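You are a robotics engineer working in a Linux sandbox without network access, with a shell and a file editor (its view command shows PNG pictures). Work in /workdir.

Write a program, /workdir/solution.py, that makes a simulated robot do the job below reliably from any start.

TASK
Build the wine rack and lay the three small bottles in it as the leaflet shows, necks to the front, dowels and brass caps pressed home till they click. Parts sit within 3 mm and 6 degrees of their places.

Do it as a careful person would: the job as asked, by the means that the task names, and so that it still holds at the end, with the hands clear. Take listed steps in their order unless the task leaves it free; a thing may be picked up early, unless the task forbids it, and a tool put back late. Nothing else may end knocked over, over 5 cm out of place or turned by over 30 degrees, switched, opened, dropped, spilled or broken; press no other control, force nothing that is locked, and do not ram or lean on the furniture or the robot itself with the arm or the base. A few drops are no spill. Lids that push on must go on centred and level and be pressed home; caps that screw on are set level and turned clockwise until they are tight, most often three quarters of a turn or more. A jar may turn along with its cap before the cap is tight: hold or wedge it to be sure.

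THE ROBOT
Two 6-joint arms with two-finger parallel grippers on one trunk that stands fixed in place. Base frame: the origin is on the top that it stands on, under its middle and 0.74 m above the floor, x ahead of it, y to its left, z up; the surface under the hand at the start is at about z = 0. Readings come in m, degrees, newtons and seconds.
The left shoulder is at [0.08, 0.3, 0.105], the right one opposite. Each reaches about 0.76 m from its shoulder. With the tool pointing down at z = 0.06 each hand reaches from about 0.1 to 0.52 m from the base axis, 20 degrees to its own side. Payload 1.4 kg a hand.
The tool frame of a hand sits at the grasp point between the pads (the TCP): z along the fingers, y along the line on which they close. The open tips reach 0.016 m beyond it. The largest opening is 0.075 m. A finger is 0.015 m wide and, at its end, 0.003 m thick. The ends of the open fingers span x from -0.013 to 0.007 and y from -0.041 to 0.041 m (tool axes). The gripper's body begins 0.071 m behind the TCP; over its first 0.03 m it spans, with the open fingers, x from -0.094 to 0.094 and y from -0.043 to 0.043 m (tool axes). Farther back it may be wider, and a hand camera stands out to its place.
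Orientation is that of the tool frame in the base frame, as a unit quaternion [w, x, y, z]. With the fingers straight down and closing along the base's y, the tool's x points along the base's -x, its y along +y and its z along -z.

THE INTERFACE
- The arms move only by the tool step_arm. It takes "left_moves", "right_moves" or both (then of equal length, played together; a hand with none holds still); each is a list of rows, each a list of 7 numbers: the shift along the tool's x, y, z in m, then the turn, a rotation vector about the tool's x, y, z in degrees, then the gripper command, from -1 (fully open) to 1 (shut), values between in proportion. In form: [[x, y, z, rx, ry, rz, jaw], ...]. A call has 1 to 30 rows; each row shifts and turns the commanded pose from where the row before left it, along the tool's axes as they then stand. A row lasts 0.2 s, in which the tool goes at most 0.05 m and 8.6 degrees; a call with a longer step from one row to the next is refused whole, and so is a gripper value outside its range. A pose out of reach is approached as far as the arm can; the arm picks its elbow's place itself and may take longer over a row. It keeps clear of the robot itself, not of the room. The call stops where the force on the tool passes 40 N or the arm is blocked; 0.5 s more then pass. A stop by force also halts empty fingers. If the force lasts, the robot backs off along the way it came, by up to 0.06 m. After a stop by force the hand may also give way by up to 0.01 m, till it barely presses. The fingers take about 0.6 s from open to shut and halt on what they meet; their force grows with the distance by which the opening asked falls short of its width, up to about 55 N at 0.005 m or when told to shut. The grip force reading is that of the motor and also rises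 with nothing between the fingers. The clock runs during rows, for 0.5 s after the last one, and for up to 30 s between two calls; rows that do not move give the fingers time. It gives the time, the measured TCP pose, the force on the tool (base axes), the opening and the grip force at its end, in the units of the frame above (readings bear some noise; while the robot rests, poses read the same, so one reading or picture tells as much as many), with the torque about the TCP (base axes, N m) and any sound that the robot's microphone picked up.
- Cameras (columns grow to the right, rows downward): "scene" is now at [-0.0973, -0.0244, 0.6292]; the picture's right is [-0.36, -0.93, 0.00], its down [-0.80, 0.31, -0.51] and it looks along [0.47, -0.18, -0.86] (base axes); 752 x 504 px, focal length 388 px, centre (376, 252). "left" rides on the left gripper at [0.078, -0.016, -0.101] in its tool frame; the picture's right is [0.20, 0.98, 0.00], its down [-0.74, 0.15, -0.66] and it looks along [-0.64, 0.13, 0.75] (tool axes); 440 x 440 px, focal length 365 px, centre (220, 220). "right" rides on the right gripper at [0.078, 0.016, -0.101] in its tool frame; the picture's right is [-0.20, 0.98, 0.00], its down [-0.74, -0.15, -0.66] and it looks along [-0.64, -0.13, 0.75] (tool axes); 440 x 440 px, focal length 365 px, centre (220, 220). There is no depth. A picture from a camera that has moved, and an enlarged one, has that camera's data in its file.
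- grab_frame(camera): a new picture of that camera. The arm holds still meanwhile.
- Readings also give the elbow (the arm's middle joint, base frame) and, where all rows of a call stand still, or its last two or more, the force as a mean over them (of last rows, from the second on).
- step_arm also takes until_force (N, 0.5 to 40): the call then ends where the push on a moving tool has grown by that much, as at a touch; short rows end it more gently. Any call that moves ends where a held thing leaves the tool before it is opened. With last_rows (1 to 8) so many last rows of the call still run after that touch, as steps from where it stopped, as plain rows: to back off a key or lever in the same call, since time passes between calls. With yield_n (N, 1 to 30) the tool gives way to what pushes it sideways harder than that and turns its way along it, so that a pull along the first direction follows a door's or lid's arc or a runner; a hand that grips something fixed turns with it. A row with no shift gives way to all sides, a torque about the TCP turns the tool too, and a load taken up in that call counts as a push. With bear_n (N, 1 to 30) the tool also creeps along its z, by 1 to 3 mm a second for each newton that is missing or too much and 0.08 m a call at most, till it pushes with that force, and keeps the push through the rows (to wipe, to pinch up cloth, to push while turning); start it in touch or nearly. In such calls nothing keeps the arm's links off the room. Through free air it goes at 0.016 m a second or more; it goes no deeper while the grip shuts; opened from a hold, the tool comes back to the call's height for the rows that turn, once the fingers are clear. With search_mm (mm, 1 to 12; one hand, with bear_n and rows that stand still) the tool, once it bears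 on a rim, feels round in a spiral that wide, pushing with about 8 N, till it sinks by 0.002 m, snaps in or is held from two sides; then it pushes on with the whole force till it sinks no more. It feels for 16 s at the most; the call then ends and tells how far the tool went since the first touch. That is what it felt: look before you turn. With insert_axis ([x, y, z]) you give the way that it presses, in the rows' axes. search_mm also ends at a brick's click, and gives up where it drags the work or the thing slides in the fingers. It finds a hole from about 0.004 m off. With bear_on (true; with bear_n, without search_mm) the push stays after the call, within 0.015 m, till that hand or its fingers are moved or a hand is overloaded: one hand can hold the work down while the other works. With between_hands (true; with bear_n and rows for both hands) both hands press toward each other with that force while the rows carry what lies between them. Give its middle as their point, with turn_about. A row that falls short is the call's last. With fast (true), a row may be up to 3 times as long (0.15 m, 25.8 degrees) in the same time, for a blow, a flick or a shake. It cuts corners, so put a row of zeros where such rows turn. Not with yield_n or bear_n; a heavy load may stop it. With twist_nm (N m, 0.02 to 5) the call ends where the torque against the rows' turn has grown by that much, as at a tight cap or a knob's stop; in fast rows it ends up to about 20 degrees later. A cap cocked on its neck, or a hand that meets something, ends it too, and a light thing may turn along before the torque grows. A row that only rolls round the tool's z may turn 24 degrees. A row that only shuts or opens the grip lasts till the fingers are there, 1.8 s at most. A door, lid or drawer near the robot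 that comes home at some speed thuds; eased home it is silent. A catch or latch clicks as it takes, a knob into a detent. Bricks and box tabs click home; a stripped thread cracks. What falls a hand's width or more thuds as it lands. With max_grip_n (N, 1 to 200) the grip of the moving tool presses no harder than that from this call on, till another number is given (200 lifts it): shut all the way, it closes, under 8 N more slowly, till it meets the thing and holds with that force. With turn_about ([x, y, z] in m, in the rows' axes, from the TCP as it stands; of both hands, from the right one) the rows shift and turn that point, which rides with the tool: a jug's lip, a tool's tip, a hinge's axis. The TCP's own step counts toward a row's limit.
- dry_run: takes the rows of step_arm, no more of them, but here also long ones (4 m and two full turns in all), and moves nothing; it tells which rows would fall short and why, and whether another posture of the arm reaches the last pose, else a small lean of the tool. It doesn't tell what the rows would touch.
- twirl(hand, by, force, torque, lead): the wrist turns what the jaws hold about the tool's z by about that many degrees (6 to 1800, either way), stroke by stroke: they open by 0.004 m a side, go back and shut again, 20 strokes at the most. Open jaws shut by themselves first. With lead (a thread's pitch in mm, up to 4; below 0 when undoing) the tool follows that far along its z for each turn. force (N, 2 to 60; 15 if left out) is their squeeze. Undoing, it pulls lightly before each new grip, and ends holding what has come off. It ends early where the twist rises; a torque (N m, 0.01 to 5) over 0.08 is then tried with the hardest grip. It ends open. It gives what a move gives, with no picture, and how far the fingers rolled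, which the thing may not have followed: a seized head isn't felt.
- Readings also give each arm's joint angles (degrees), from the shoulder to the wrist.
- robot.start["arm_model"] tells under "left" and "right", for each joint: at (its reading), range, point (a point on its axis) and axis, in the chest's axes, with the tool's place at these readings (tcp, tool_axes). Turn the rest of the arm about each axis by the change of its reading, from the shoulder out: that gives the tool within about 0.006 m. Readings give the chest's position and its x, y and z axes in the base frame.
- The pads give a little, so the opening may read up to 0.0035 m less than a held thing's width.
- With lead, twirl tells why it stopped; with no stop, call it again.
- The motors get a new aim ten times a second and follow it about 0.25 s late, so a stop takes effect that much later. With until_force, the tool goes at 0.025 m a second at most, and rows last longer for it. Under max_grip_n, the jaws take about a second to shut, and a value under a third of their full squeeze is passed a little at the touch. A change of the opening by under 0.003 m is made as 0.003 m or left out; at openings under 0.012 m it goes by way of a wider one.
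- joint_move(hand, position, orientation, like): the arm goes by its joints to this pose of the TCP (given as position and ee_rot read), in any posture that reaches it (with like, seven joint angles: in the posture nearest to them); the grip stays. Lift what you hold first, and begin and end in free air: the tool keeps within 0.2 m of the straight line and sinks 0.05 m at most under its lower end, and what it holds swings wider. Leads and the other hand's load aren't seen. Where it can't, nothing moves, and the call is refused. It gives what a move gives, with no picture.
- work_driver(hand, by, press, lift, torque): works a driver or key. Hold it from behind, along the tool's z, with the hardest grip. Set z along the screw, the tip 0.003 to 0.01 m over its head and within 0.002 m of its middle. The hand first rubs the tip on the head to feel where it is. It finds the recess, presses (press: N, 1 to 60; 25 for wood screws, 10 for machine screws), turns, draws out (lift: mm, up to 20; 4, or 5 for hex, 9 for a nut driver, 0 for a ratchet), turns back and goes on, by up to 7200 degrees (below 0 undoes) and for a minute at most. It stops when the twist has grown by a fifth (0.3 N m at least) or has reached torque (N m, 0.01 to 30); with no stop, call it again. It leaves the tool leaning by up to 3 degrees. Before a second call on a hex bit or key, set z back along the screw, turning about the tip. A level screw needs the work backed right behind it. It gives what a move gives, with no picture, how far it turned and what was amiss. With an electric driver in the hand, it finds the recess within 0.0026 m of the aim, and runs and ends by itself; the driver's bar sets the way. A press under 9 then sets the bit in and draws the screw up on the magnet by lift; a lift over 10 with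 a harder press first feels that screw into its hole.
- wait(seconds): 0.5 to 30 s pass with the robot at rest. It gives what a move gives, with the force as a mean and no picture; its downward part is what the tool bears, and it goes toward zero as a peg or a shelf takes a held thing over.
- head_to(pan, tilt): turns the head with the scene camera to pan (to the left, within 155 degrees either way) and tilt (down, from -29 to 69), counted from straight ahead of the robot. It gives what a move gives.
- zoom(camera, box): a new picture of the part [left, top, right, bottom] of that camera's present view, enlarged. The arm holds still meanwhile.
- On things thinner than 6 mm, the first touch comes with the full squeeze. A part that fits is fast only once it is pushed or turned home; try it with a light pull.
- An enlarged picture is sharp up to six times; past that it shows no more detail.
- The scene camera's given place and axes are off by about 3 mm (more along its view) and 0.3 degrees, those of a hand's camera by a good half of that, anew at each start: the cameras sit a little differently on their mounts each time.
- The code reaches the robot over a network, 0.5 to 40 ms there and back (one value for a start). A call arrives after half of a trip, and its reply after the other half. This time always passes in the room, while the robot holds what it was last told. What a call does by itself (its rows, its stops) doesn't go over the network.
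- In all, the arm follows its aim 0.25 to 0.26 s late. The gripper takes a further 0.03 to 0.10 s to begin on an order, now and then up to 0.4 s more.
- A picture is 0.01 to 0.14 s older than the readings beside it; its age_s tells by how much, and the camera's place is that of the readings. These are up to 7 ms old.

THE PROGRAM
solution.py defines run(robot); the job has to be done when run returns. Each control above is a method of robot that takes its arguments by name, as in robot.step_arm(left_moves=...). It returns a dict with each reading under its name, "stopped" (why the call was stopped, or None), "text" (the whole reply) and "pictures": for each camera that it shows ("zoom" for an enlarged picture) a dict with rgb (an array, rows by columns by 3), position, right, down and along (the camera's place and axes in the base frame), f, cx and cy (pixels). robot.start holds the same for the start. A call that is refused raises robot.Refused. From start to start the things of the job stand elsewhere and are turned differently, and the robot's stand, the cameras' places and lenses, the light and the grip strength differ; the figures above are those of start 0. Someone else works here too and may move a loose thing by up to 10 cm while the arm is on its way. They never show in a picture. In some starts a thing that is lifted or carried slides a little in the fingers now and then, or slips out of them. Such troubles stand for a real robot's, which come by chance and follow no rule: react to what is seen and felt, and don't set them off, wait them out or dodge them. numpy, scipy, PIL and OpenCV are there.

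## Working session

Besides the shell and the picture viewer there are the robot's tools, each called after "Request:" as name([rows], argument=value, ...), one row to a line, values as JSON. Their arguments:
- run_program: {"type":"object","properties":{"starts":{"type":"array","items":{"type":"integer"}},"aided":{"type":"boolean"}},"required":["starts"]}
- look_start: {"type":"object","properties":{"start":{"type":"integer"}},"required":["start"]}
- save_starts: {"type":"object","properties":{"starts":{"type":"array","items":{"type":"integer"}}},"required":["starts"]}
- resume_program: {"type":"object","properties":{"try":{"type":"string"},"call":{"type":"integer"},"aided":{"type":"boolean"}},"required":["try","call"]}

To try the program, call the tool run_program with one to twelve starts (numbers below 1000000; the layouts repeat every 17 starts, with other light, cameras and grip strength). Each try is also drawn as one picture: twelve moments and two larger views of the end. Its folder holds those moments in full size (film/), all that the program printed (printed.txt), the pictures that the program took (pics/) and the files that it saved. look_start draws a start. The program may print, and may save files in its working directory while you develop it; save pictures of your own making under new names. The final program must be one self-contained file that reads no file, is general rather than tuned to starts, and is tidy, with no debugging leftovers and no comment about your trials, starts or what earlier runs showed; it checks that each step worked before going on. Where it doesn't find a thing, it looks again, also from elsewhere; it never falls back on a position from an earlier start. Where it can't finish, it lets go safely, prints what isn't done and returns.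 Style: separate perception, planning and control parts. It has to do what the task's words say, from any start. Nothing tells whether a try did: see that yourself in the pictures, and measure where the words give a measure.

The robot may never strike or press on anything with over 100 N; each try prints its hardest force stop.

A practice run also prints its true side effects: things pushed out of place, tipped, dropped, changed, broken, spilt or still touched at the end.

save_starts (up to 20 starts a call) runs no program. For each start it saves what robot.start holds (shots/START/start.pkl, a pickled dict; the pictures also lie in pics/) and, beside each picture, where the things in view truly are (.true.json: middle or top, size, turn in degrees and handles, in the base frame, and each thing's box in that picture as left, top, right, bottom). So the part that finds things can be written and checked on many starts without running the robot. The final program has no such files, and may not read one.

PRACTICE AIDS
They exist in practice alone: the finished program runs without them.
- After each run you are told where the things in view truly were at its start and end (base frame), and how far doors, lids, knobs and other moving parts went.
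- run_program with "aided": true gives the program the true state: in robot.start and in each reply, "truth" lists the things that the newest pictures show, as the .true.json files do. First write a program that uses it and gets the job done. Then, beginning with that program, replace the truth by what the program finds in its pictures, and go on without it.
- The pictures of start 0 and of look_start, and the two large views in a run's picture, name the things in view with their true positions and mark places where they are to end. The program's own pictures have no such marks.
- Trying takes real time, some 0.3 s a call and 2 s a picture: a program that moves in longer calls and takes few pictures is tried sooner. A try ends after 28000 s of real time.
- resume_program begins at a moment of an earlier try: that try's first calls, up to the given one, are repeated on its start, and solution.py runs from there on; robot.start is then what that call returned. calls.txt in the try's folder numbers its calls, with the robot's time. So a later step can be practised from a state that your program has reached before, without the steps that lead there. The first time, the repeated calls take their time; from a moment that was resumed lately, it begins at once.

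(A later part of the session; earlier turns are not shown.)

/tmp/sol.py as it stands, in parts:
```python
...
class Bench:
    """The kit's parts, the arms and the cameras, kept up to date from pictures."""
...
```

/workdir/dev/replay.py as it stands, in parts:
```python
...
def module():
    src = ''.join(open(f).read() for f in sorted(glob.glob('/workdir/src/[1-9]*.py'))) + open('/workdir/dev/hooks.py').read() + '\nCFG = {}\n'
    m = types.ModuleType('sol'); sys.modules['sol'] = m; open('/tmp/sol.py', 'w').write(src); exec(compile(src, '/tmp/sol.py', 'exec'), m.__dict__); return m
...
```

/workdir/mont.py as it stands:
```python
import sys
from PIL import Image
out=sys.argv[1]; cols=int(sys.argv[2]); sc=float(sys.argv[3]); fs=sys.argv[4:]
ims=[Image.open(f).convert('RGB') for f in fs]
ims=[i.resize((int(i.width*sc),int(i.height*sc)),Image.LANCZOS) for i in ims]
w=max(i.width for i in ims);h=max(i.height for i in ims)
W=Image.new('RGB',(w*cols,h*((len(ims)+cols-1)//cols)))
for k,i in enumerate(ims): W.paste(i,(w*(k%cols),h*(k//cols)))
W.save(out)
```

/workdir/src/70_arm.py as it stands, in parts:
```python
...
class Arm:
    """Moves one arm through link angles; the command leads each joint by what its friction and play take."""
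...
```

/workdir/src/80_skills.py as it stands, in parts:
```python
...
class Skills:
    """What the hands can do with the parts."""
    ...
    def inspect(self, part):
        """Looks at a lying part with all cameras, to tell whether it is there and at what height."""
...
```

```bash
cd /workdir; cat src/75_eyes.py; cat src/90_job.py; grep -n "FINGERS" -B8 -A6 src/20_models.py | head -70
```

```text
# ======================================================================================
# Perception: taking the pictures
# ======================================================================================

class Eyes:
    """Takes pictures with the three cameras and feeds them to the bench."""
    HEAD = {"pan": -12, "tilt": 55}

    def __init__(self, robot, bench, arms):
        self.robot, self.bench, self.arms, self.lenses = robot, bench, arms, {}
        for hand, arm in arms.items():
            view = View.of(robot.start["pictures"][hand])
            bench.cameras[hand].local, self.lenses[hand] = inv(arm.reading) @ view.T, view
            bench.accept(bench.match(view, hand, arm.linkage.fingers, arm.linkage.fingers))
        robot.head_to(**self.HEAD)

    def picture(self, camera, box=None):
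        if box is None:
            view = self.lenses[camera] = View.of(self.robot.grab_frame(camera=camera)["pictures"][camera])
        else:
            view = View.of(self.robot.zoom(camera=camera, box=[int(edge) for edge in box])["pictures"]["zoom"])
        if camera in self.arms:
            self.arms[camera].sense(view.T @ inv(self.bench.cameras[camera].local))
        else:
            self.bench.cameras[camera].local = view.T
        return view

    def box(self, camera, points, margin):
        """The part of a camera's view that takes in these points with a margin round them, or None for all of it."""
        lens, P = self.lenses[camera], apply(inv(self.bench.cameras[camera].pose), points)
        uv = lens.pixels(P)
        share = max(((np.ptp(uv, axis=0) + 2 * margin * lens.f / P[:, 2].mean()) / lens.size).max(), 1 / 6)
        size = np.round(lens.size * share)
        low = np.clip(np.round((uv.min(0) + uv.max(0) - size) / 2), 0, lens.size - size)
        return (*low, *(low + size)) if share < 0.8 else None

    def shot(self, camera, points=None):
        """A picture, a close one if points are given."""
        return self.picture(camera, None if points is None else self.box(camera, np.reshape(points, (-1, 3)), 25 * MM))

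    def mosaic(self):
        """One sharp picture of the whole work area from the scene camera."""
        view = self.picture("scene")
        uv = view.pixels(apply(inv(view.T), list(product(*WORK_AREA.T, (0, 0.09)))))
        whole, size = view.crop(uv, 4).scaled(1000), np.array([94, 63]) * min(round(view.f / 131), 8)
        low, high = np.clip([uv.min(0) + 8, uv.max(0) - 8], 0, view.size).astype(int)
        starts = [np.linspace(a, max(b - step, a), -((a - b) // step)).astype(int)
                  for a, b, step in zip(low, high, size)]
        for corner in product(*starts):
            whole.paste(self.picture("scene", (*corner, *(corner + size))))
        return whole


# ======================================================================================
# The job
# ======================================================================================

# Tool poses (x, y, z in m, heading and lean in degrees) from which the hands' cameras overlook the bench
OUTLOOKS = {"right": [(0.27, -0.12, 0.15, 50, 15), (0.24, -0.03, 0.16, 75, 30), (0.27, -0.26, 0.15, -30, 12),
                      (0.14, -0.425, 0.115, -58, -8)],
            "left": [(0.24, 0.2, 0.16, -30, 15), (0.32, 0.2, 0.16, -85, 15)]}


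class Job:
    """Decides what to do next from the state of the bench, and mends what goes wrong."""
    MOST_STEPS, MOST_TROUBLES, MOST_DRAGS = 120, 10, 6

    def __init__(self, robot):
        self.bench = Bench()
        self.skills = Skills(robot, self.bench)
        self.arms, self.eyes = self.skills.arms, self.skills.eyes
        self.tried, self.misses, self.inspected = {part: [] for part in self.bench.parts}, Counter(), set()
        self.drags, self.troubles, self.calibrated, self.pushed = 0, 0, False, np.zeros(3)
        self.mishaps = (Missed, robot.Refused, ValueError, LookupError)

    def park(self):
        for arm in self.arms.values():
            if arm.hand == "right" and arm.angles[0] < ASIDE[0][0] + 12 * DEG:
                arm.sweep([[ASIDE[0], PARKED["right"]]])
            elif not arm.parked:
                self.skills.go(arm, PARKED[arm.hand])

    def survey(self):
        """Finds all parts with the scene camera, with the arms out of its way."""
        self.park()
        self.arms["right"].anchor()
        self.arms["right"].sweep([ASIDE])
        self.bench.review(self.eyes.mosaic(), "scene", insist=self.troubles > 2)
        self.inspected.clear()
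        self.park()

    def tour(self):
        """Looks the bench over with the hands' cameras, which also shows how far the arms are off their readings."""
        for hand, outlooks in OUTLOOKS.items():
            arm = self.arms[hand]
            for *point, heading, lean in outlooks:
                T = shift(*point) @ tool_turn(heading * DEG, lean * DEG)
                self.skills.travel(arm, arm.reach(Planner(self.bench).clear_of_all(hand, T)))
                view = self.eyes.shot(hand)
                for part, support in self.bench.look(view, hand).items():
                    if support < GONE:
                        self.bench.refute(part)
                self.bench.search(view, hand, 1.3 if self.calibrated else 1.0)
        self.calibrated = True

    def facing(self):
        """The plinth's pose for building: between the boards, with its front to the robot."""
        boards, now = [board.pose for board in self.bench.known(*BOARDS)], self.bench.plinth.pose
        if len(boards) < 2:
            return level(*now[:2, 3], 0, -np.pi / 2)
        x, y = np.mean([T[:2, 3] for T in boards], 0)
        return level(x - 0.04, y, 0, np.mean([bearing(T[:, 0]) for T in boards]) - np.pi / 2)

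    def carry(self, part, goals, place=None):
        """Makes the next move of a part's route to one of the goal poses; tells whether there is a route."""
        if part.toppled and part not in self.inspected:
            self.inspected.add(part)
            self.skills.inspect(part)
        planner = Planner(self.bench, part)
        if place and part.kind in RAILS and not part.upright:
            goals, place = planner.tipping_places(), None
        _, start, end, last = planner.route(goals, place is not None, self.tried[part])
        if start is None:
            return False
        self.tried[part].append((start.hand, start.grasp))
        self.misses[part] += 1
        arm = self.skills.pick(part, start)
        del self.misses[part]
        if last and place:
            self.skills.fit(arm, place)
        else:
            self.skills.put_down(arm, [end.pose])
        return True

    def clear(self, part, keep_out=()):
        """Moves a loose part out of these circles and away from where the plinth is and is to be."""
        keep_out = [*keep_out, *((T[:3, 3], 0.175) for T in (self.bench.plinth.pose, self.facing()))]
        planner = Planner(self.bench, part)
        return self.carry(part, planner.resting_places(part.middle, planner.stances()[0], 8, keep_out))

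    def loose(self, *kinds):
        return [part for part in self.bench.known(*kinds)
                if part.state == "loose" and part.kind not in ["plinth", *FIXTURES]]

    def missing(self):
        """The lost parts without which the work cannot go on; a large one might be lying in the way."""
        needed = ["plinth"] + [place.kind for place in self.bench.free_places()]
        return [part for part in self.bench.lost(*needed) if part.shape.reach > 50 * MM or not self.loose(*needed)]

    def adopt(self):
        """Takes on a loose part that is found in a free place."""
        for place in self.bench.free_places():
            for part in self.loose(place.kind):
                aside, up = place.error(inv(self.bench.plinth.pose) @ part.pose)
                if aside < 5 * MM and up < 9 * MM:
                    part.attach(self.bench.plinth, part.pose, spread(1, 1))
                    self.bench.fill(place, part)
                    return True
        return False

    def flaw(self, place):
        """What is amiss with the part in a place, if anything."""
        aside, up = place.error(inv(self.bench.plinth.pose) @ place.part.pose)
        if place.clicks and not place.part.clicked:
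            return "did not click"
        if place.clicks and place.part.state == "built in":
            return None
        if up > 2.4 * MM:
            return "is not fully down"
        play = 2.2 * MM if place.local[2, 3] < 20 * MM or place.kind in BOTTLES else 4 * MM
        return "is not square" if aside > play else None

    def fitted(self, *kinds):
        return [place for place in chain(*self.bench.steps)
                if place.part and place.part.state == "fitted" and (not kinds or place.kind in kinds)]

    def mend(self):
        """Sets right a part that sits poorly; one that stays far too high is to be lifted off and fitted anew."""
        for place in self.fitted():
            if place.mends < 2 and self.flaw(place):
                place.mends += 1
                if hold := Planner(self.bench, place.part).purchase():
                    self.skills.mend(place, hold)
                    return True
            elif place.error(inv(self.bench.plinth.pose) @ place.part.pose)[1] > 9 * MM:
                self.bench.vacate(place.part)
                return True
        return False

    def make_room(self):
        """Clears the plinth's surroundings and drags it to where the arms work well and its front faces the robot."""
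        plinth, places, target = self.bench.plinth, self.bench.free_places(), self.facing()
        now, kinds = plinth.pose, [place.kind for place in places]
        far, askew = norm(now[:2, 3] - target[:2, 3]) > 35 * MM, abs(bearing((inv(target) @ now)[:, 0])) > 10 * DEG
        cramped = far and any(place.kind == "dowel" and cramped_spot((now @ place.local)[:3, 3]) for place in places)
        due = (far or askew) and self.drags < self.MOST_DRAGS and not any(place.part for place in self.bench.steps[2])
        course = drag_course(now, target if due else now)
        for part in self.loose():
            skin = apply(part.pose, part.shape.skin)
            near = min(plinth.shape.distance(apply(inv(T), skin)).min() for T in course) < 8 * MM
            if near and (part.kind not in kinds or cramped) and self.clear(part):
                return True
        if cramped:
            course = drag_course(now, shift(*(target - now)[:3, 3]) @ now)[:3]
        for place in self.fitted(*(["dowel"] if cramped else RAILS)) if due else ():
            self.drags += 1
            if hold := Planner(self.bench, place.part).handle(course):
                self.skills.drag(place, hold, target)
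                return True
        return False

    def build(self):
        """Takes a part to a free place, or else moves something that keeps it from being taken."""
        plinth, places = self.bench.plinth, self.bench.free_places()
        for part in self.loose(*(place.kind for place in places)):
            if self.misses[part] > 2 and self.misses.pop(part) and self.work_free(part):
                return True
        if places[0].kind in ("dowel", "post", "cap"):
            places.sort(key=lambda place: -norm((plinth.pose @ place.local)[:2, 3] - (0.06, -0.3)))
        for place in places:
            home = plinth.pose @ place.local
            parts = sorted(self.loose(place.kind), key=lambda part: (not part.upright, norm(part.middle - home[:3, 3])))
            for part in parts:
                if self.carry(part, [home], place):
                    return True
        return any(self.work_free(part) for part in self.loose(*(place.kind for place in places)))

    def work_free(self, part):
        """Makes room for the fingers at a part, by moving a neighbour or by pushing the part itself."""
        def gap(other):
            return other.shape.distance(apply(inv(other.pose) @ part.pose, part.shape.skin)).min()

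        def clear(other):
            return self.clear(other, [(part.middle, part.shape.reach + 0.11)])

        neighbours = sorted((other for other in self.loose() if other is not part and gap(other) < 70 * MM), key=gap)
        neighbours.sort(key=lambda other: not Planner(self.bench, part, [other]).holds(part.pose))
        if any(map(clear, neighbours)):
            return True
        if (part.toppled or part.kind in RAILS) and (push := Planner(self.bench, part).nudge(self.pushed)):
            hold, self.pushed = push
            self.skills.nudge(part, hold, self.pushed)
            return True
        return False

    def advance(self):
        """Does the next piece of work; tells whether there was any."""
        bench = self.bench
        if bench.stale:
            self.survey()
        if not self.calibrated:
            self.tour()
            return True
        if self.missing():
            self.tour()
        if missing := self.missing():
            raise Missed(f"the {missing[0].kind} is nowhere to be seen")
        if self.adopt() or self.mend() or bench.free_places() and (self.make_room() or self.build()):
            return True
        if bench.free_places():
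            raise Missed(f"there is no way to fit the {bench.free_places()[0].kind}")
        return False

    def free_hands(self):
        """Lifts the hands off what they were at, and sets down what they hold."""
        for arm in self.arms.values():
            if not arm.parked:
                arm.relax()
                with suppress(Missed):
                    self.skills.feel(arm)
                with suppress(Missed):
                    self.skills.rise(arm)
            for stance in 2 * Planner(self.bench, arm.load).stances() if arm.load else ():
                if part := arm.load:
                    with suppress(Missed):
                        self.skills.put_down(arm, Planner(self.bench, part).resting_places(part.middle, stance, 24))
            if arm.load:
                self.skills.unload(arm)

    def work(self):
        """Goes on till a last survey shows nothing more to do, or too many troubles come in a row."""
        checked = False
        for _ in range(self.MOST_STEPS):
            try:
                if self.troubles:
                    self.free_hands()
                busy, self.troubles = self.advance(), 0
                if checked and not busy:
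                    return
                checked = not busy
                self.bench.stale |= checked
            except self.mishaps as trouble:
                print(f"Trouble: {trouble}.")
                self.troubles, self.bench.stale = self.troubles + 1, True
                if self.troubles == self.MOST_TROUBLES:
                    break
        for step in (self.free_hands, self.park):
            with suppress(*self.mishaps):
                step()

    def report(self):
        undone = [f"Not done: a {place.kind} {flaw}." for place in chain(*self.bench.steps)
                  if (flaw := self.flaw(place) if place.part else "is not in its place")]
        print("\n".join(undone) or "The rack is built and the three bottles lie in it.")


def run(robot):
    job = Job(robot)
    job.work()
    job.report()
118-DRAG, DRAG_RADIUS = 8.0, 0.125
119-WORK_AREA = np.array([(-0.04, -0.66), (0.56, 0.46)])
120-
121-SIDE = {"left": 1.0, "right": -1.0}
122-JOINT_LOW = np.array([-148, -88, 2, -88, 2, -118]) * DEG
123-JOINT_HIGH = np.array([173, 118, 175, 88, 178, 118]) * DEG
124-FINGER_SECTIONS = [(15.7, -5.85, 6.05, 0.1, 2.8), (-11.4, -29.4, 6.3, 0.8, 7.45), (-40, -51.4, 6.4, 2.7, 19.2),
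125-                   (-48, -68, 6.5, 3, 25), (-56, -97, 6.5, 3, 26)]
126:FINGERS = {1: Loft(FINGER_SECTIONS, 2), -1: Loft([(z, a, b, -d, -c) for z, a, b, c, d in FINGER_SECTIONS], 2)}
127-PALM = Shape(np.array([[(-97, -42, -85), (7, 42, -54)], [(-72, -28, -140), (-16, 28, -85)]]) * MM)
128-HAND_CAMERA = Shape(np.array([[(68, -27, -124), (98, 27, -92)], [(-16, -20, -124), (80, 20, -110)]]) * MM)
129-ARM_PLATES = Shape(np.array([[(24, y - 100, 0), (96, y + 100, 20)] for y in (300, -300)]) * MM)
130-FULL_GAP = 75 * MM
131-
132-# Joint angles in which an arm waits, and the right one's way from there out of the scene camera's sight
```

```bash
cd /workdir; cat dev/replay.py dev/hooks.py dev/mk.sh dev/st.py; grep -h "tour: left" runs/03[3-9]*/dev.txt | sed 's/.*tour: //' | cut -c1-200; grep -c "refute finger" runs/03[3-9]*/dev.txt | grep -v ":0"
```

```text
"""replay.py RUN [STATE_N] [UNTIL_N]: runs the present dev build on a try's logged replies (in /tmp/rp)."""
import sys, os, glob, pickle, json, types, shutil
import numpy as np, cv2
class End(BaseException): pass
def load_log(run):
    f = open(run + '/log.pkl', 'rb'); out = []
    while True:
        try: out.append(pickle.load(f))
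        except Exception: return out
class Fake:
    class Refused(Exception): pass
    def __init__(self, run, first=0, until=10**9):
        self.run, self.log, self.until = run, load_log(run), until
        files = sorted(f for f in glob.glob(run + '/pics/*.png') if not os.path.basename(f).startswith('000'))
        files.sort(key=lambda f: int(os.path.basename(f).split('_')[0]))
        shots = [e[0] for e in self.log if e[3].get('pictures')]
        self.files = dict(zip(shots, files))
        self.log = [e for e in self.log if e[0] > first]
        self.start = pickle.load(open(run + '/start.pkl', 'rb')) if os.path.exists(run + '/start.pkl') else {'t': 0}
        if first: self.start = dict(self.start, t=1)
    def __getattr__(self, name):
        if name.startswith('__'): raise AttributeError(name)
        def call(**kw):
            if not self.log or self.log[0][0] > self.until: raise End()
            n, was, okw, r = self.log.pop(0)
            if was != name: print('call', n, 'was', was, 'now', name); raise End()
            for p in r['pictures'].values(): p['rgb'] = cv2.imread(self.files[n])[..., ::-1].copy()
            return r
        return call
def module():
    src = ''.join(open(f).read() for f in sorted(glob.glob('/workdir/src/[1-9]*.py'))) + open('/workdir/dev/hooks.py').read() + '\nCFG = {}\n'
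    m = types.ModuleType('sol'); sys.modules['sol'] = m; open('/tmp/sol.py', 'w').write(src); exec(compile(src, '/tmp/sol.py', 'exec'), m.__dict__); return m
def replay(run, first=0, until=10**9, m=None, **cfg):
    run = glob.glob(f'/workdir/runs/{run}')[0]; m = m or module()
    shutil.rmtree('/tmp/rp', ignore_errors=True); os.makedirs('/tmp/rp'); os.chdir('/tmp/rp')
    m.CFG.update(cfg)
    if first: m.CFG['resume'] = f'{run}/state{first:03d}.pkl'
    try: m.run(Fake(run, first, until))
    except End: pass
    return m
if __name__ == '__main__':
    replay(sys.argv[1], *map(int, sys.argv[2:])); print(open('/tmp/rp/dev.txt').read())


# ---------------- development hooks ----------------
import pickle, time, os, sys, traceback, functools, glob
np.set_printoptions(precision=1, suppress=True, linewidth=200)
NAMES = {'limestone plinth': 'plinth', 'two bottle back rail': 'low back rail', 'two bottle neck rail': 'low neck rail', 'one bottle back rail': 'top back rail', 'one bottle neck rail': 'top neck rail', 'brass post cap': 'cap', 'rack post': 'post', 'beech dowel': 'dowel', 'small rose bottle': 'rose', 'small merlot bottle': 'merlot', 'small chardonnay bottle': 'chardonnay'}
class Dev:
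    n = 0; t = 0; troubles = 0; robot = None; depth = 0; pics = 0; truth = []; log = None; job = None; heard = []
def say(*a):
    if Dev.log is None: Dev.log = open('dev.txt', 'a')
    print('%d %.0fs' % (Dev.n, Dev.t), ' ' * Dev.depth, *a, file=Dev.log); Dev.log.flush()
class Proxy:
    def __getattr__(self, name):
        if name.startswith('__'): raise AttributeError(name)
        if name in ('start', 'Refused'): return getattr(Dev.robot, name)
        def call(**kw):
            r = getattr(Dev.robot, name)(**kw)
            Dev.n += 1; Dev.t = r.get('t', Dev.t); Dev.last = r if 't' in r else Dev.last
            if r.get('truth'): Dev.truth = r['truth']
            for l in r['text'].splitlines():
                if l.startswith('heard'): say('!!', l)
            if r.get('stopped'): say('!! stopped', r['stopped'])
            s = dict(r); s['pictures'] = {c: {k: v for k, v in p.items() if k != 'rgb'} for c, p in r.get('pictures', {}).items()}
            with open('log.pkl', 'ab') as f: pickle.dump((Dev.n, name, kw, s), f)
            return r
        return call
def pname(p): return p.kind.replace(' rail', '').replace(' ', '_') + (str([q for q in Dev.job.bench.parts if q.kind == p.kind].index(p)) if p.kind in ('dowel', 'post', 'cap') else '')
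def short(a):
    if isinstance(a, Part): return pname(a) + str(np.round(a.middle * 1e3).astype(int))
    if isinstance(a, Hold): return 'hold(%s lean %d x %d z %d slack %.0f cost %.1f head %d roll %d)' % (a.hand, np.degrees(np.arctan2(a.grasp.tool[0, 2], -a.grasp.tool[2, 2])), a.grasp.tool[0, 3] * 1e3, a.grasp.tool[2, 3] * 1e3, a.slack * 1e3, a.cost, np.degrees(bearing(-a.tool[:, 0])), np.degrees(a.tool[2, 1]))
    if isinstance(a, Arm): return a.hand
    if isinstance(a, Place): return 'place(%s %d %d)' % (a.kind, a.local[0, 3] * 1e3, a.local[1, 3] * 1e3)
    return ''
def trace(cls, name, after=None, quiet=False):
    f = getattr(cls, name)
    @functools.wraps(f)
    def g(self, *a, **k):
        if not quiet: say(name, *map(short, a))
        Dev.depth += 1
        try: r = f(self, *a, **k)
        except Missed as e:
            if not getattr(e, 'said', 0): say('** ', e); e.said = 1; Dev.troubles += 1
            raise
        finally: Dev.depth -= 1
        if after: say(' ' + name + ':', after(self, r, *a, **k))
        return r
    setattr(cls, name, g)
def rel(p):
    pl = Dev.job.bench.plinth; T = inv(pl.pose) @ p.pose
    return '%s at %s ax %s' % (pname(p), T[:3, 3] * 1e3, np.degrees(T[:2, 2]) if p.kind not in BOTTLES else np.degrees(T[[0, 2], 2])) + (' yaw %.1f' % np.degrees(wrap(bearing(T[:, 0]), np.pi)) if p.kind in RAILS else '')
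def terr(p):
    c = [q for q in Dev.truth if NAMES.get(q['name']) == p.kind and norm(p.middle - q['centre']) < .02]
    return 'err %s' % ((p.middle - min(c, key=lambda q: norm(p.middle - q['centre']))['centre']) * 1e3) if c else ''
def state(arm):
    return 'F %s gap %.1f ' % (np.array(Dev.last[arm.hand + '_force']), arm.gap * 1e3) + (rel(arm.load) + ' ' + terr(arm.load) if arm.load else 'tool %s' % (arm.tool[:3, 3] * 1e3))
def inhand(arm):
    T = inv(arm.load.offset); return 'inhand %s lean %.1f roll %.1f' % (T[:3, 3] * 1e3, np.degrees(np.arctan2(T[0, 2], -T[2, 2])), np.degrees(T[1, 2]))
_look = Bench.look
def look(self, view, camera, slide=None):
    before = {p: p.middle for p in self.known()}; t = time.process_time()
    if Dev.keep: pickle.dump((self, camera, slide, View(view.rgb, view.f, view.c, view.T)), open('look%03d.pkl' % Dev.n, 'wb'))
    s = _look(self, view, camera, slide); t = time.process_time() - t
    out = []
    for p, v in s.items():
        if p.kind == 'finger':
            if v < .5: out.append('fin %.2f' % v)
        elif p.state == 'held' or v < .6 or norm(p.middle - before[p]) > .001 or len(s) < 6:
            out.append('%s %.2f' % (pname(p), v) + (' d%s' % ((p.middle - before[p]) * 1e3) if norm(p.middle - before[p]) > .0005 else ''))
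    say('look', camera, 'f%d n%d cpu%.1f' % (view.f, len(s), t), '|'.join(out))
    im = view.rgb.copy(); back = inv(self.cameras[camera].pose)
    parts = self.known() + (self.linkages[camera].fingers if camera in SIDE else [])
    cov = [(a, back @ b, c) for a, b, c in self.covers(camera, parts)]; Ms = [(p.shape, back @ p.pose, 0.) for p in parts]
    for i, (sh, M, _) in enumerate(Ms):
        P = apply(M, sh.skin)
        if not (view.inside(view.pixels(P)) & (P[:, 2] > .02)).any(): continue
        X, D, W = visible_edges(view, sh, M, Ms[:i] + Ms[i + 1:] + cov, 4)
        for u in np.round(project_edges(view, M, X, D)[0]).astype(int): im[u[1], u[0]] = (0, 255, 255)
    cv2.imwrite('v%03d.jpg' % Dev.n, im[..., ::-1], [cv2.IMWRITE_JPEG_QUALITY, 93, cv2.IMWRITE_JPEG_SAMPLING_FACTOR, cv2.IMWRITE_JPEG_SAMPLING_FACTOR_444])
    return s
Bench.look = look
def errors(job):
    out = []
    for q in Dev.truth:
        c = job.bench.known(NAMES.get(q['name'], '?'))
        if c:
            p = min(c, key=lambda p: norm(p.middle - q['centre'])); e = (p.middle - q['centre']) * 1e3
            if norm(e) > 4: out.append('%s %s' % (pname(p), e))
    return ' '.join(out)
for n in ('grip', 'unload', 'put_down', 'thread', 'drag', 'lay', 'mend', 'nudge'): trace(Skills, n)
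trace(Skills, 'true_up', lambda s, r, arm, *a: state(arm), True)
trace(Bench, 'refute'); trace(Skills, 'inspect', lambda s, r, p: short(p) + ' ' + terr(p))
trace(Job, 'clear')
trace(Skills, 'fit', lambda s, r, arm, place: rel(place.part) + ' ' + terr(place.part) + ' plinth ' + terr(s.bench.plinth) if place.part else 'NOT PLACED')
trace(Skills, 'seat', lambda s, r, arm, *a: state(arm), True)
_refit = Bench.refit
def refit(self, view, camera, part):
    before = part.pose; r = _refit(self, view, camera, part); d = untwist(inv(before) @ part.pose)
    if norm(d) > 1e-9 or part.state != 'held': say('~~ refit', pname(part), part.state, '%.2f' % r, (part.pose - before)[:3, 3] * 1e3, np.degrees(d[3:]))
    return r
Bench.refit = refit
_see = Skills.see
def see(self, camera, *a, **k):
    try: return _see(self, camera, *a, **k)
    finally:
        if camera in SIDE and self.arms[camera].load: say('  ' + inhand(self.arms[camera]), terr(self.arms[camera].load))
Skills.see = see
trace(Skills, 'see', None, True); trace(Skills, 'go', None, True); trace(Skills, 'pick', None, True)
trace(Arm, 'close', lambda s, r, *a: state(s), True)
trace(Arm, 'land', lambda s, r, *a: state(s), True)
trace(Arm, 'push', lambda s, r, *a: '%.0f ' % a[2] + state(s), True)
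trace(Arm, 'haul', lambda s, r, T, *a: 'miss %s %.1fdeg ' % ((T[:3, 3] - s.tool[:3, 3]) * 1e3, np.degrees(untwist(T @ inv(s.tool))[5])) + state(s), True)
trace(Arm, 'aim', lambda s, r, *a, **k: 'off %.1f ' % (r[1] * 1e3) + state(s), True)
trace(Job, 'survey', lambda s, r: 'lost %s ' % [p.kind for p in s.bench.lost()] + errors(s))
trace(Job, 'tour', lambda s, r: ' '.join('%s off %s cam %s' % (h, np.degrees(s.bench.belief.mean[s.bench.linkages[h].offsets]), s.bench.belief.mean[s.bench.cameras[h].block][:3] * 1e3) for h in SIDE))
trace(Job, 'free_hands')
_advance = Job.advance
class Stop(Exception): pass
def advance(self):
    tried, self.tried, mishaps, self.mishaps = self.tried, {}, self.mishaps, None
    for v in self.eyes.lenses.values(): v.cache = {}; v.__dict__.pop('tone', None)
    with open('state%03d.pkl' % Dev.n, 'wb') as f: pickle.dump({'job': self, 'n': Dev.n}, f)
    self.tried, self.mishaps = tried, mishaps
    done = sum(bool(p.part) for s in self.bench.steps for p in s)
    say('== advance', done, 'cpu %.0f' % time.process_time(), errors(self))
    if done >= CFG.get('stop', 99) or Dev.troubles >= CFG.get('troubles', 99): raise Stop()
    if CFG.get('moves') and self.calibrated:
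        if not hasattr(Dev, 'moves'):
            Dev.mrng = np.random.default_rng(int(abs(Dev.robot.start['pictures']['scene']['position'][1]) * 1e7)); Dev.moves = [(k, Dev.mrng.integers(a, b + 1)) for k, a, b in CFG['moves']]
        for k, at in list(Dev.moves):
            if done >= at and not self.bench.stale and self.bench.known(k):
                Dev.moves.remove((k, at)); p = self.bench.known(k)[0]; d = Dev.mrng.uniform(.01, .07) * rot(EZ, Dev.mrng.uniform(0, 6.3)) @ EX; yaw = Dev.mrng.uniform(-12, 12)
                T = shift(*d) @ about(p.middle, yaw * DEG) @ p.pose; p.local = (inv(p.parent.pose) if p.parent else np.eye(4)) @ T @ inv(twist(self.bench.belief.mean[p.block]))
                say('DROP-MOVE', k, d * 1e3, '%.0f deg' % yaw)
    for p in self.fitted():
        if self.flaw(p) and p.mends < 2: say('?? flaw', self.flaw(p), rel(p.part), terr(p.part))
    return _advance(self)
Job.advance = advance
_sweep = Arm.sweep
def sweep(self, legs, *a, **k):
    """drop test: opens the jaws part way along a carry"""
    drops = CFG.get('drops')
    if drops and self.load and self.load.state == 'held':
        if not hasattr(Dev, 'rng'):
            Dev.rng = np.random.default_rng(int(abs(Dev.robot.start['pictures']['scene']['position'][0]) * 1e7)); Dev.plan = {kinds: n for kinds, n in drops}
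        for kinds in Dev.plan:
            if any(s in self.load.kind for s in kinds.split()) and Dev.plan[kinds] > 0 and Dev.rng.random() < .6:
                Dev.plan[kinds] -= 1; follow = self.follow
                def cut(path, **kw):
                    del self.follow; n = max(2, int(len(path) * Dev.rng.uniform(.15, .95))); cmds = self.lead(path)
                    say('DROP', short(self.load), 'at', apply(self.linkage.at(path[n - 1]) @ self.load.offset, self.load.shape.middle) * 1e3)
                    self.send(cmds + cmds[-1:], [self.jaw] * max(n - 1, 1) + [jaw_for(self.width + .02)] * (len(cmds) + 1 - max(n - 1, 1)))
                self.follow = cut; break
    return _sweep(self, legs, *a, **k)
Arm.sweep = sweep
trace(Job, 'advance', None, True)
_strain = Arm.strain
def strain(self):
    r = _strain(self)
    if r > 1.2: say('strain %.1f' % r, sys._getframe(1).f_code.co_name)
    return r
Arm.strain = strain
Dev.lands, Dev.fresh = {}, False
_entry, _land, _glide = Skills.entry, Arm.land, Arm.glide
def entry(self, place, spin):
    """skew test: the first landings of a rail are aimed so that one end comes down on top of its peg"""
    T = _entry(self, place, spin)
    if CFG.get('skew') and place.kind in RAILS and Dev.lands.get(place.kind, 0) - Dev.fresh < CFG['skew']:
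        rng = np.random.default_rng([RAILS.index(place.kind), int(abs(Dev.robot.start['pictures']['scene']['position'][1]) * 1e7)])
        T = above(about(apply(T, place.mouths[rng.integers(2)]), rng.choice([-1, 1]) * rng.uniform(0.8, 1.3) * DEG) @ T, rng.uniform(1, 3) * MM)
    return T
def land(self, *a):
    Dev.lands[self.load.kind] = Dev.lands.get(self.load.kind, 0) + 1; Dev.fresh = True
    return _land(self, *a)
def glide(self, *a, **k):
    Dev.fresh = False
    return _glide(self, *a, **k)
Skills.entry, Arm.land, Arm.glide = entry, land, glide
class Unp(pickle.Unpickler):
    def find_class(self, m, n): return globals()[n] if n in globals() and isinstance(globals()[n], type) and not m.startswith(('numpy', 'scipy')) else super().find_class(m, n)
_run = run
def run(robot):
    Dev.robot, Dev.last, Dev.keep = robot, robot.start, CFG.get('keep')
    pickle.dump(dict(robot.start), open('start.pkl', 'wb'))
    if __name__ not in sys.modules or not hasattr(sys.modules[__name__], 'Job'):
        import types; m = types.ModuleType(__name__); m.__dict__.update(globals()); sys.modules[__name__] = m
    try:
        if robot.start.get('t', 1) > 0 and 'resume' in CFG:
            d = Unp(open(CFG['resume'], 'rb')).load(); job = Dev.job = d['job']; Dev.n = d['n']
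            job.tried = {p: [] for p in job.bench.parts}; job.mishaps = (Missed, robot.Refused)
            for p in job.bench.parts: p.shape = SHAPES[p.kind]
            for l in job.bench.linkages.values(): l.barred = getattr(l, 'barred', [])
            if 'exec' in CFG: exec(CFG['exec'], globals(), {'job': job})
            job.work(); job.report()
        else:
            init = Job.__init__
            def hooked(self, r): Dev.job = self; init(self, r)
            Job.__init__ = hooked
            _run(Proxy())
    except Stop: pass
    except Exception: say(traceback.format_exc()); print(traceback.format_exc()[-600:])
    job = Dev.job
    print('done', sum(bool(p.part) for s in job.bench.steps for p in s), 'troubles', Dev.troubles, 't', Dev.t, 'cpu %.0f' % time.process_time(), 'MB', __import__('resource').getrusage(0).ru_maxrss // 1024)
#!/bin/bash
# mk.sh 'dict(stop=4)' builds the dev solution; mk.sh final builds the clean one
cd /workdir
if [ "$1" = final ]; then cat src/[1-9]*.py > solution.py; else (cat src/[1-9]*.py dev/hooks.py; echo "CFG = ${1:-dict()}") > solution.py; fi
python -m py_compile solution.py && echo built
"""st.load('019_start112', 135) -> module, job"""
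import glob, numpy as np
from replay import module
def load(run, n=None, m=None):
    m = m or module()
    f = run if run.endswith('.pkl') else f'/workdir/runs/{run}/state{n:03d}.pkl' if n else sorted(glob.glob(f'/workdir/runs/{run}/state*.pkl'))[-1]
    job = m.Unp(open(f, 'rb')).load()['job']; m.Dev.job = job
    job.tried = {p: [] for p in job.bench.parts}
    job.troubles = getattr(job, 'troubles', 0); job.pushed = np.zeros(3); job.misses = m.Counter()
    job.bench.front = getattr(job.bench, 'front', job.bench.plinth.pose[:3, 0]); job.bench.refuted = [(*r, 1.0)[:3] for r in job.bench.refuted]
    for p in job.bench.parts: p.shape = m.SHAPES[p.kind]
    for l in job.bench.linkages.values(): l.barred = getattr(l, 'barred', [])
    return m, job
left off [-0.9 -0.5  0.9  1.8 -0.3  1.8] cam [-1.1 -1.5  1.8] right off [ 0.2 -0.1 -0.1 -0.6 -0.6  1.3] cam [ 1.1 -1.  -1.4]
left off [-1.1 -0.9  1.2  2.6 -1.3  3. ] cam [ 1.3 -1.5  3.2] right off [-0.6  0.9  1.2  1.3 -1.2 -0.4] cam [-0.4 -0.8  0.6]
left off [ 0.5 -0.4 -0.5 -2.   0.7  1.1] cam [ 0.3 -2.5  0.7] right off [ 0.4  0.2 -0.5 -1.4  1.1 -0.5] cam [-1.5  0.3  0.5]
left off [ 0.7 -0.4 -1.1 -3.   0.4  0.1] cam [-0.3 -0.6 -1. ] right off [ 0.1  0.1 -0.  -0.9  1.4  2.1] cam [-1.  -0.3  1.8]
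left off [-0.2 -0.5  0.8  1.2  2.3  0. ] cam [1.7 1.9 1.2] right off [-0.   0.7 -0.7 -1.6 -2.2 -1.7] cam [-0.3  1.6  0.6]
left off [-0.5 -0.3  0.2  1.  -0.2 -1.3] cam [ 0.8 -0.  -3.2] right off [ 0.2 -0.5 -0.9 -1.3 -0.1 -0.1] cam [-0.7 -0.8  2.6]
left off [-1.2 -0.5 -0.1  0.1 -0.4  0.3] cam [-0.7 -2.3 -4.6] right off [-1.4  0.5  0.9  0.9 -1.9  0.9] cam [ 0.2 -1.   0.3]
left off [ 0.2 -0.5  0.3  0.4  1.4  0.9] cam [0.2 1.2 3.4] right off [ 1.2 -0.1 -2.1 -2.9  0.2 -2.7] cam [-0.6  0.1  2.6]
left off [ 0.1 -0.4 -0.7 -1.4 -2.7 -2.3] cam [-0.7 -1.7 -3.8] right off [ 0.7  0.1 -1.5 -2.3  0.3 -3.8] cam [-1.2 -1.3 -1.3]
left off [-0.8 -0.3 -0.2 -0.6 -0.8  0.2] cam [ 1.2 -0.2 -1.3] right off [-1.3 -0.   0.9  1.3 -1.6  0.9] cam [-0.4 -0.6 -0.2]
left off [-1.5 -0.9  1.1  2.3 -1.4  3.1] cam [-0.8 -1.5  2. ] right off [-1.1  0.7  1.3  1.1 -1.2 -0.6] cam [-2.9 -2.3  0.3]
left off [-1.2 -0.8  1.3  2.4 -1.7  3.1] cam [ 0.1 -0.7 -0.7] right off [-1.   0.7  1.4  1.2 -1.2 -0.6] cam [ 0.1 -0.4  0.9]
left off [-0.3  0.1  0.5  1.1 -1.9 -3.2] cam [-1.3  0.4 -1.9] right off [-1.2  0.2  1.4  1.8 -1.6  4. ] cam [-2.  -1.  -1.8]
left off [-1.3 -0.5  0.2  1.4 -0.1  4.2] cam [-0.9 -0.5 -1.2] right off [-1.8 -0.5  2.4  3.4 -1.   2. ] cam [-1.7  0.2 -0.4]
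left off [ 0.5 -0.1 -0.6 -1.9 -0.1 -0.8] cam [ 1.1 -1.9  2.3] right off [ 0.6  0.4 -0.8 -1.7  0.6 -1.8] cam [-1.8  1.2  0.6]
left off [-0.3 -0.4  0.2  0.9 -1.  -0.9] cam [ 0.7 -0.9  2. ] right off [-0.2  0.5  0.2  0.3  0.9 -2.3] cam [1.9 1.9 3.6]
left off [-0.5 -0.2  0.4  0.6  0.3 -2. ] cam [-1.2 -1.7  3.6] right off [ 0.5 -0.2 -1.1 -3.5 -1.3  3.3] cam [ 1.1 -1.7 -0.7]
left off [ 0.3 -0.5 -0.3 -0.   0.5  0.7] cam [-2.1 -0.8 -1.4] right off [ 0.5  0.3 -0.8 -1.7  0.2  0.7] cam [-1.6  0.7 -1.2]
left off [-0.2 -0.3  0.3  0.4 -0.6 -0.6] cam [ 0.2 -1.4 -0.2] right off [-0.  -0.1  0.3  0.3  1.8  2.7] cam [-0.6 -1.2  0.2]
left off [-0.8 -0.5  0.9  2.  -0.1  1.6] cam [-1.6 -0.9 -1.4] right off [-0.1 -0.1 -0.1 -0.7 -0.8  1.1] cam [-0.5 -1.4  0.4]
left off [-1.1  0.5  0.3  2.7 -0.7  1.6] cam [-1.9 -1.  -1.4] right off [-0.1  0.2 -0.4 -0.7 -0.9  1.2] cam [-1.1 -1.3  0.3]
left off [ 0.9 -0.6 -0.4 -1.7  0.9  1.1] cam [ 0.6  0.9 -1.2] right off [ 0.5  0.8 -0.7 -1.3  1.  -0.8] cam [ 0.2 -2.2  4. ]
left off [ 0.9 -0.4 -1.1 -2.9  0.4  0.3] cam [0.3 1.5 0.6] right off [ 0.3  0.3 -0.3 -0.9  1.5  2.1] cam [ 0.6 -1.9  1.7]
left off [-0.  -0.3  0.8  1.   2.2  0.4] cam [ 0.1 -0.4  2. ] right off [-0.2  0.3 -0.5 -1.5 -2.1 -1.7] cam [1.4 0.3 1.9]
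left off [-0.3 -0.3  0.4  0.8 -0.3 -1.1] cam [2.3 0.  2.6] right off [ 0.2 -0.3 -1.  -1.4  0.  -0.2] cam [ 0.6 -1.6 -0.5]
left off [-0.6 -0.4  0.  -0.1 -0.6  0.5] cam [0.2 1.3 3.4] right off [-1.3  0.6  0.5  1.5 -2.1  1.1] cam [-0.1 -1.   0.2]
left off [ 0.5 -0.3  0.3  0.2  1.4  1. ] cam [ 1.2 -1.2  0.9] right off [ 0.9 -0.6 -2.2 -3.   0.2 -3.2] cam [-0.3 -1.1  1.8]
left off [-0.2 -0.  -0.9 -1.5 -2.7 -2.4] cam [-1.  -2.2 -4.2] right off [ 1.1  0.3 -1.8 -2.6  0.5 -3.6] cam [-1.1 -1.3  0.1]
left off [-0.3 -0.4 -0.3 -0.5 -0.7  0.2] cam [ 0.3 -1.6  1.7] right off [-1.4  0.3 -0.3  2.2 -1.9  0.6] cam [ 0.8 -1.2  2.7]
left off [-0.4 -0.2  0.6  1.3 -1.6 -3.3] cam [-0.3 -1.8 -0.3] right off [-1.2  0.3  0.6  2.4 -1.9  3.9] cam [-0.7  0.7  0. ]
left off [-1.  -0.4  0.2  1.3 -0.3  4.3] cam [-2.8  0.3 -3.6] right off [-1.9 -0.2  2.   3.7 -1.1  1.9] cam [-0.6  0.3 -1.3]
left off [ 0.3 -0.1 -0.6 -1.9 -0.  -0.8] cam [-1.3  0.1 -2.7] right off [ 0.4  0.1 -1.1 -1.7  0.5 -2. ] cam [-1.1  0.2  0.5]
left off [-0.8 -0.5  0.3  0.8 -1.2 -1. ] cam [1.2 0.  0.6] right off [-0.   0.6 -0.7  0.7  0.8 -2.4] cam [-1.8 -0.8 -0.2]
left off [-0.1  0.2  0.3  0.3  0.3 -1.4] cam [-0.   1.9  1.8] right off [ 0.5  0.3 -1.5 -3.8 -1.2  3.1] cam [-0.3 -1.2 -1.7]
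left off [-0.7 -0.5  0.8  2.1  0.1  1.5] cam [-0.7 -0.2  4.4] right off [-0.2  0.  -0.6 -0.5 -0.8  1.2] cam [ 0.4 -1.1 -0.2]
left off [-1.5 -0.7  1.1  2.4 -1.5  3. ] cam [-1.6  0.3  0.3] right off [-0.7  1.   0.9  1.4 -1.6 -0.6] cam [-1.7  0.   1.3]
left off [-0.8 -0.5  0.9  1.8 -0.1  1.5] cam [0.2 1.5 0.5] right off [-0.2  0.  -0.7 -0.4 -0.8  1.1] cam [-0.1 -1.6 -1.2]
left off [-1.3 -0.8  1.   2.6 -1.1  3.2] cam [ 0.9  1.2 -0.7] right off [-0.9  0.9  0.8  1.6 -1.6 -0.6] cam [0.2 0.9 2.1]
left off [ 0.2 -0.3 -0.5 -2.   0.8  0.9] cam [-1.9  0.2 -0.5] right off [ 0.1  0.3 -0.9 -1.1  1.  -0.7] cam [-0.6  1.1 -3.4]
left off [ 0.7 -0.4 -1.1 -2.9  0.4  0.1] cam [ 0.5 -0.4  0. ] right off [ 0.1  0.5 -0.7 -0.7  1.4  1.9] cam [ 1.8  1.  -0.7]
left off [-0.2 -0.5  0.6  1.3  2.2  0.1] cam [-2.5 -1.3 -0. ] right off [-0.1  0.7 -1.2 -1.5 -2.4 -1.8] cam [-0.8  1.1  0.8]
left off [-0.3  0.   0.2  2.3  2.4  0.4] cam [-2.3 -1.  -0.1] right off [-0.1  0.8 -0.6 -2.  -2.5 -1.6] cam [-0.9  1.3  0.7]
left off [-0.3  0.   0.2  2.3  2.3  0.4] cam [-2.3 -1.  -0.2] right off [-0.1  0.7 -0.5 -2.  -2.5 -1.6] cam [-0.9  1.3  0.7]
left off [-0.3 -0.   0.2  0.7 -0.4 -1. ] cam [-0.2 -1.6 -1.7] right off [ 0.7 -0.4 -1.3 -1.2 -0.   0.1] cam [-0.7  2.9  0.8]
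left off [-0.3 -0.4 -0.1  0.  -0.3  0.7] cam [ 0.2 -0.2  2.6] right off [-1.3  0.6  0.3  1.6 -2.1  0.9] cam [ 0.3 -0.1  2.2]
left off [ 0.3 -0.3  0.3  0.4  1.1  0.8] cam [-1.7 -0.6  0.4] right off [ 1.2 -0.2 -2.5 -3.   0.2 -3.4] cam [ 0.4 -0.4  0.2]
left off [-0.5 -0.1 -1.1 -1.5 -2.4 -2.1] cam [-1.4  0.2  2.8] right off [ 0.3  0.2 -1.5 -2.8  0.4 -3.7] cam [-0.   0.4  0.6]
left off [-0.7 -0.5 -0.1 -0.5 -0.9 -0.2] cam [0.4 0.6 1.3] right off [-1.3  0.   0.3  1.9 -1.9  0.9] cam [-0.6 -1.4 -1.2]
left off [-0.3 -0.   0.5  1.1 -1.6 -3.1] cam [-0.4  0.2  2.1] right off [-0.9  0.4  0.8  2.3 -2.   4. ] cam [-1.4  1.5  1.2]
left off [-1.  -0.5  0.1  1.4  0.1  4.3] cam [ 0.3 -2.8 -3.6] right off [-2.  -0.5  1.7  4.2 -1.1  1.8] cam [0.7 1.7 0.1]
left off [ 0.3 -0.3  0.7  1.2  2.2  0.1] cam [-0.   0.1  0.4] right off [-0.   0.6 -1.2 -1.5 -2.4 -1.8] cam [ 0.1 -0.   2.8]
left off [-0.4 -0.   0.3  0.8 -0.2 -1.1] cam [-0.7 -0.8 -0.3] right off [ 0.1 -0.7 -1.4 -1.1 -0.1 -0.1] cam [ 0.2  0.3 -0.1]
left off [-1.  -0.4 -0.1 -0.1 -0.4  0.3] cam [ 0.5 -0.1 -0.3] right off [-2.   0.4  0.5  1.4 -2.1  0.9] cam [ 0.1  0.5 -0.6]
left off [ 0.4 -0.5  0.2  0.5  1.4  1. ] cam [0.5 0.5 1.1] right off [ 1.2 -0.5 -2.3 -3.   0.3 -3.2] cam [ 0.9 -0.9 -0.2]
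left off [ 0.2 -0.2 -0.9 -1.4 -2.6 -2.2] cam [ 2.2 -0.4  1.4] right off [ 1.1  0.1 -1.6 -2.6  0.4 -3.7] cam [ 1.4  0.7 -1.3]
left off [-0.7 -0.3 -0.1 -0.6 -1.   0.1] cam [-1.3  0.4 -2.9] right off [-1.2  0.1  0.6  1.4 -1.9  0.8] cam [-0.4 -1.8 -1.8]
left off [-1.1 -0.3  0.3  0.9 -0.6  4.2] cam [ 1.9  1.3 -0.6] right off [-1.6 -2.   2.7  3.9 -1.4  2.1] cam [-0.5 -2.8  0.7]
left off [-0.  -0.1 -0.8 -1.5 -0.1 -1.2] cam [ 0.1  1.3 -0.6] right off [ 0.4  0.1 -1.3 -1.5  0.5 -2.1] cam [0.9 1.3 3.5]
left off [-0.6 -0.4  0.3  0.7 -1.2 -0.8] cam [-1.5 -0.7 -1.1] right off [-0.4  0.4 -0.5  0.7  0.8 -2.4] cam [ 0.3 -1.8  0.1]
left off [ 0.3 -0.5 -0.4 -0.1  0.8  0.7] cam [-1.1  0.2  3.6] right off [ 0.3  0.5 -1.1 -1.6  0.4  0.6] cam [ 0.6 -1.3 -2.8]
left off [-1.  -0.5  0.7  2.   0.2  1.5] cam [1.  0.5 0.3] right off [-0.3 -0.1 -0.5 -0.5 -0.8  1.3] cam [-0.2  1.   2.9]
left off [-1.5  0.1  0.5  1.7 -1.2  2.4] cam [-0.4  1.2  3.5] right off [-1.5  0.9  0.7  1.7 -1.5 -0.6] cam [-0.8 -0.8  4.2]
left off [ 0.8 -0.3 -1.2 -3.1  0.4  0.3] cam [-1.2  0.7 -1.2] right off [ 0.2  0.3 -0.5 -0.7  1.5  2.4] cam [ 0.5 -0.4  3.9]
runs/039_start618/dev.txt:4
```

```bash
cd /workdir/dev; cat > f1.py <<'EOF'
import sys, glob, pickle, numpy as np, cv2
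from replay import module
m = module()
from scipy.spatial.transform import Rotation as R
def first(start, hand):
    class Rb: pass
    rb = Rb(); rb.start = start
    b = m.Bench(); arm = m.Arm(rb, b, hand) if False else None
    return b
import inspect
print(inspect.getsource(m.Arm.__init__)); print(inspect.getsource(m.Skills.__init__)); print(inspect.getsource(m.Arm.sense))
print(len(glob.glob('/workdir/runs/*/start.pkl')), len(glob.glob('/workdir/shots/*/start.pkl')))
EOF
python f1.py; cd /workdir; python mont.py pics/m1.png 2 1.8 runs/039_start618/pics/000_right.png runs/039_start618/pics/000_left.png; ls runs/039_start618/pics | head -5
```

```text
    def __init__(self, robot, hand, linkage):
        self.robot, self.hand, self.linkage = robot, hand, linkage
        self.jaw, self.squeeze, self.clicked = -1.0, 200, False
        self.load, self.width, self.weight = None, 0.0, 0.0
        self.bias, self.way = np.zeros(6), np.zeros(6)
        self.stiction = np.array([0.47, 0.55, 0.55, 0.5, 0.62, 0.7]) * DEG
        self.read(robot.start)
        self.command, self.anchored = self.motors.copy(), False

    def __init__(self, robot, bench):
        self.bench = bench
        self.arms = {hand: Arm(robot, hand, bench.linkages[hand]) for hand in SIDE}
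        self.eyes = Eyes(robot, bench, self.arms)

    def sense(self, reading, before=None):
        """Takes the joints from a reading of the tool's pose; within their play the links stay where they were."""
        angles = inverse(self.hand, reading)
        self.reading, self.motors = reading, self.motors if angles is None else angles
        before = next(a for a in (before, self.angles, self.motors) if a is not None)
        self.linkage.update(np.clip(before, self.motors - self.PLAY, self.motors + self.PLAY), self.gap)

142 57
000_left.json
000_left.png
000_right.json
000_right.png
000_scene.json
```

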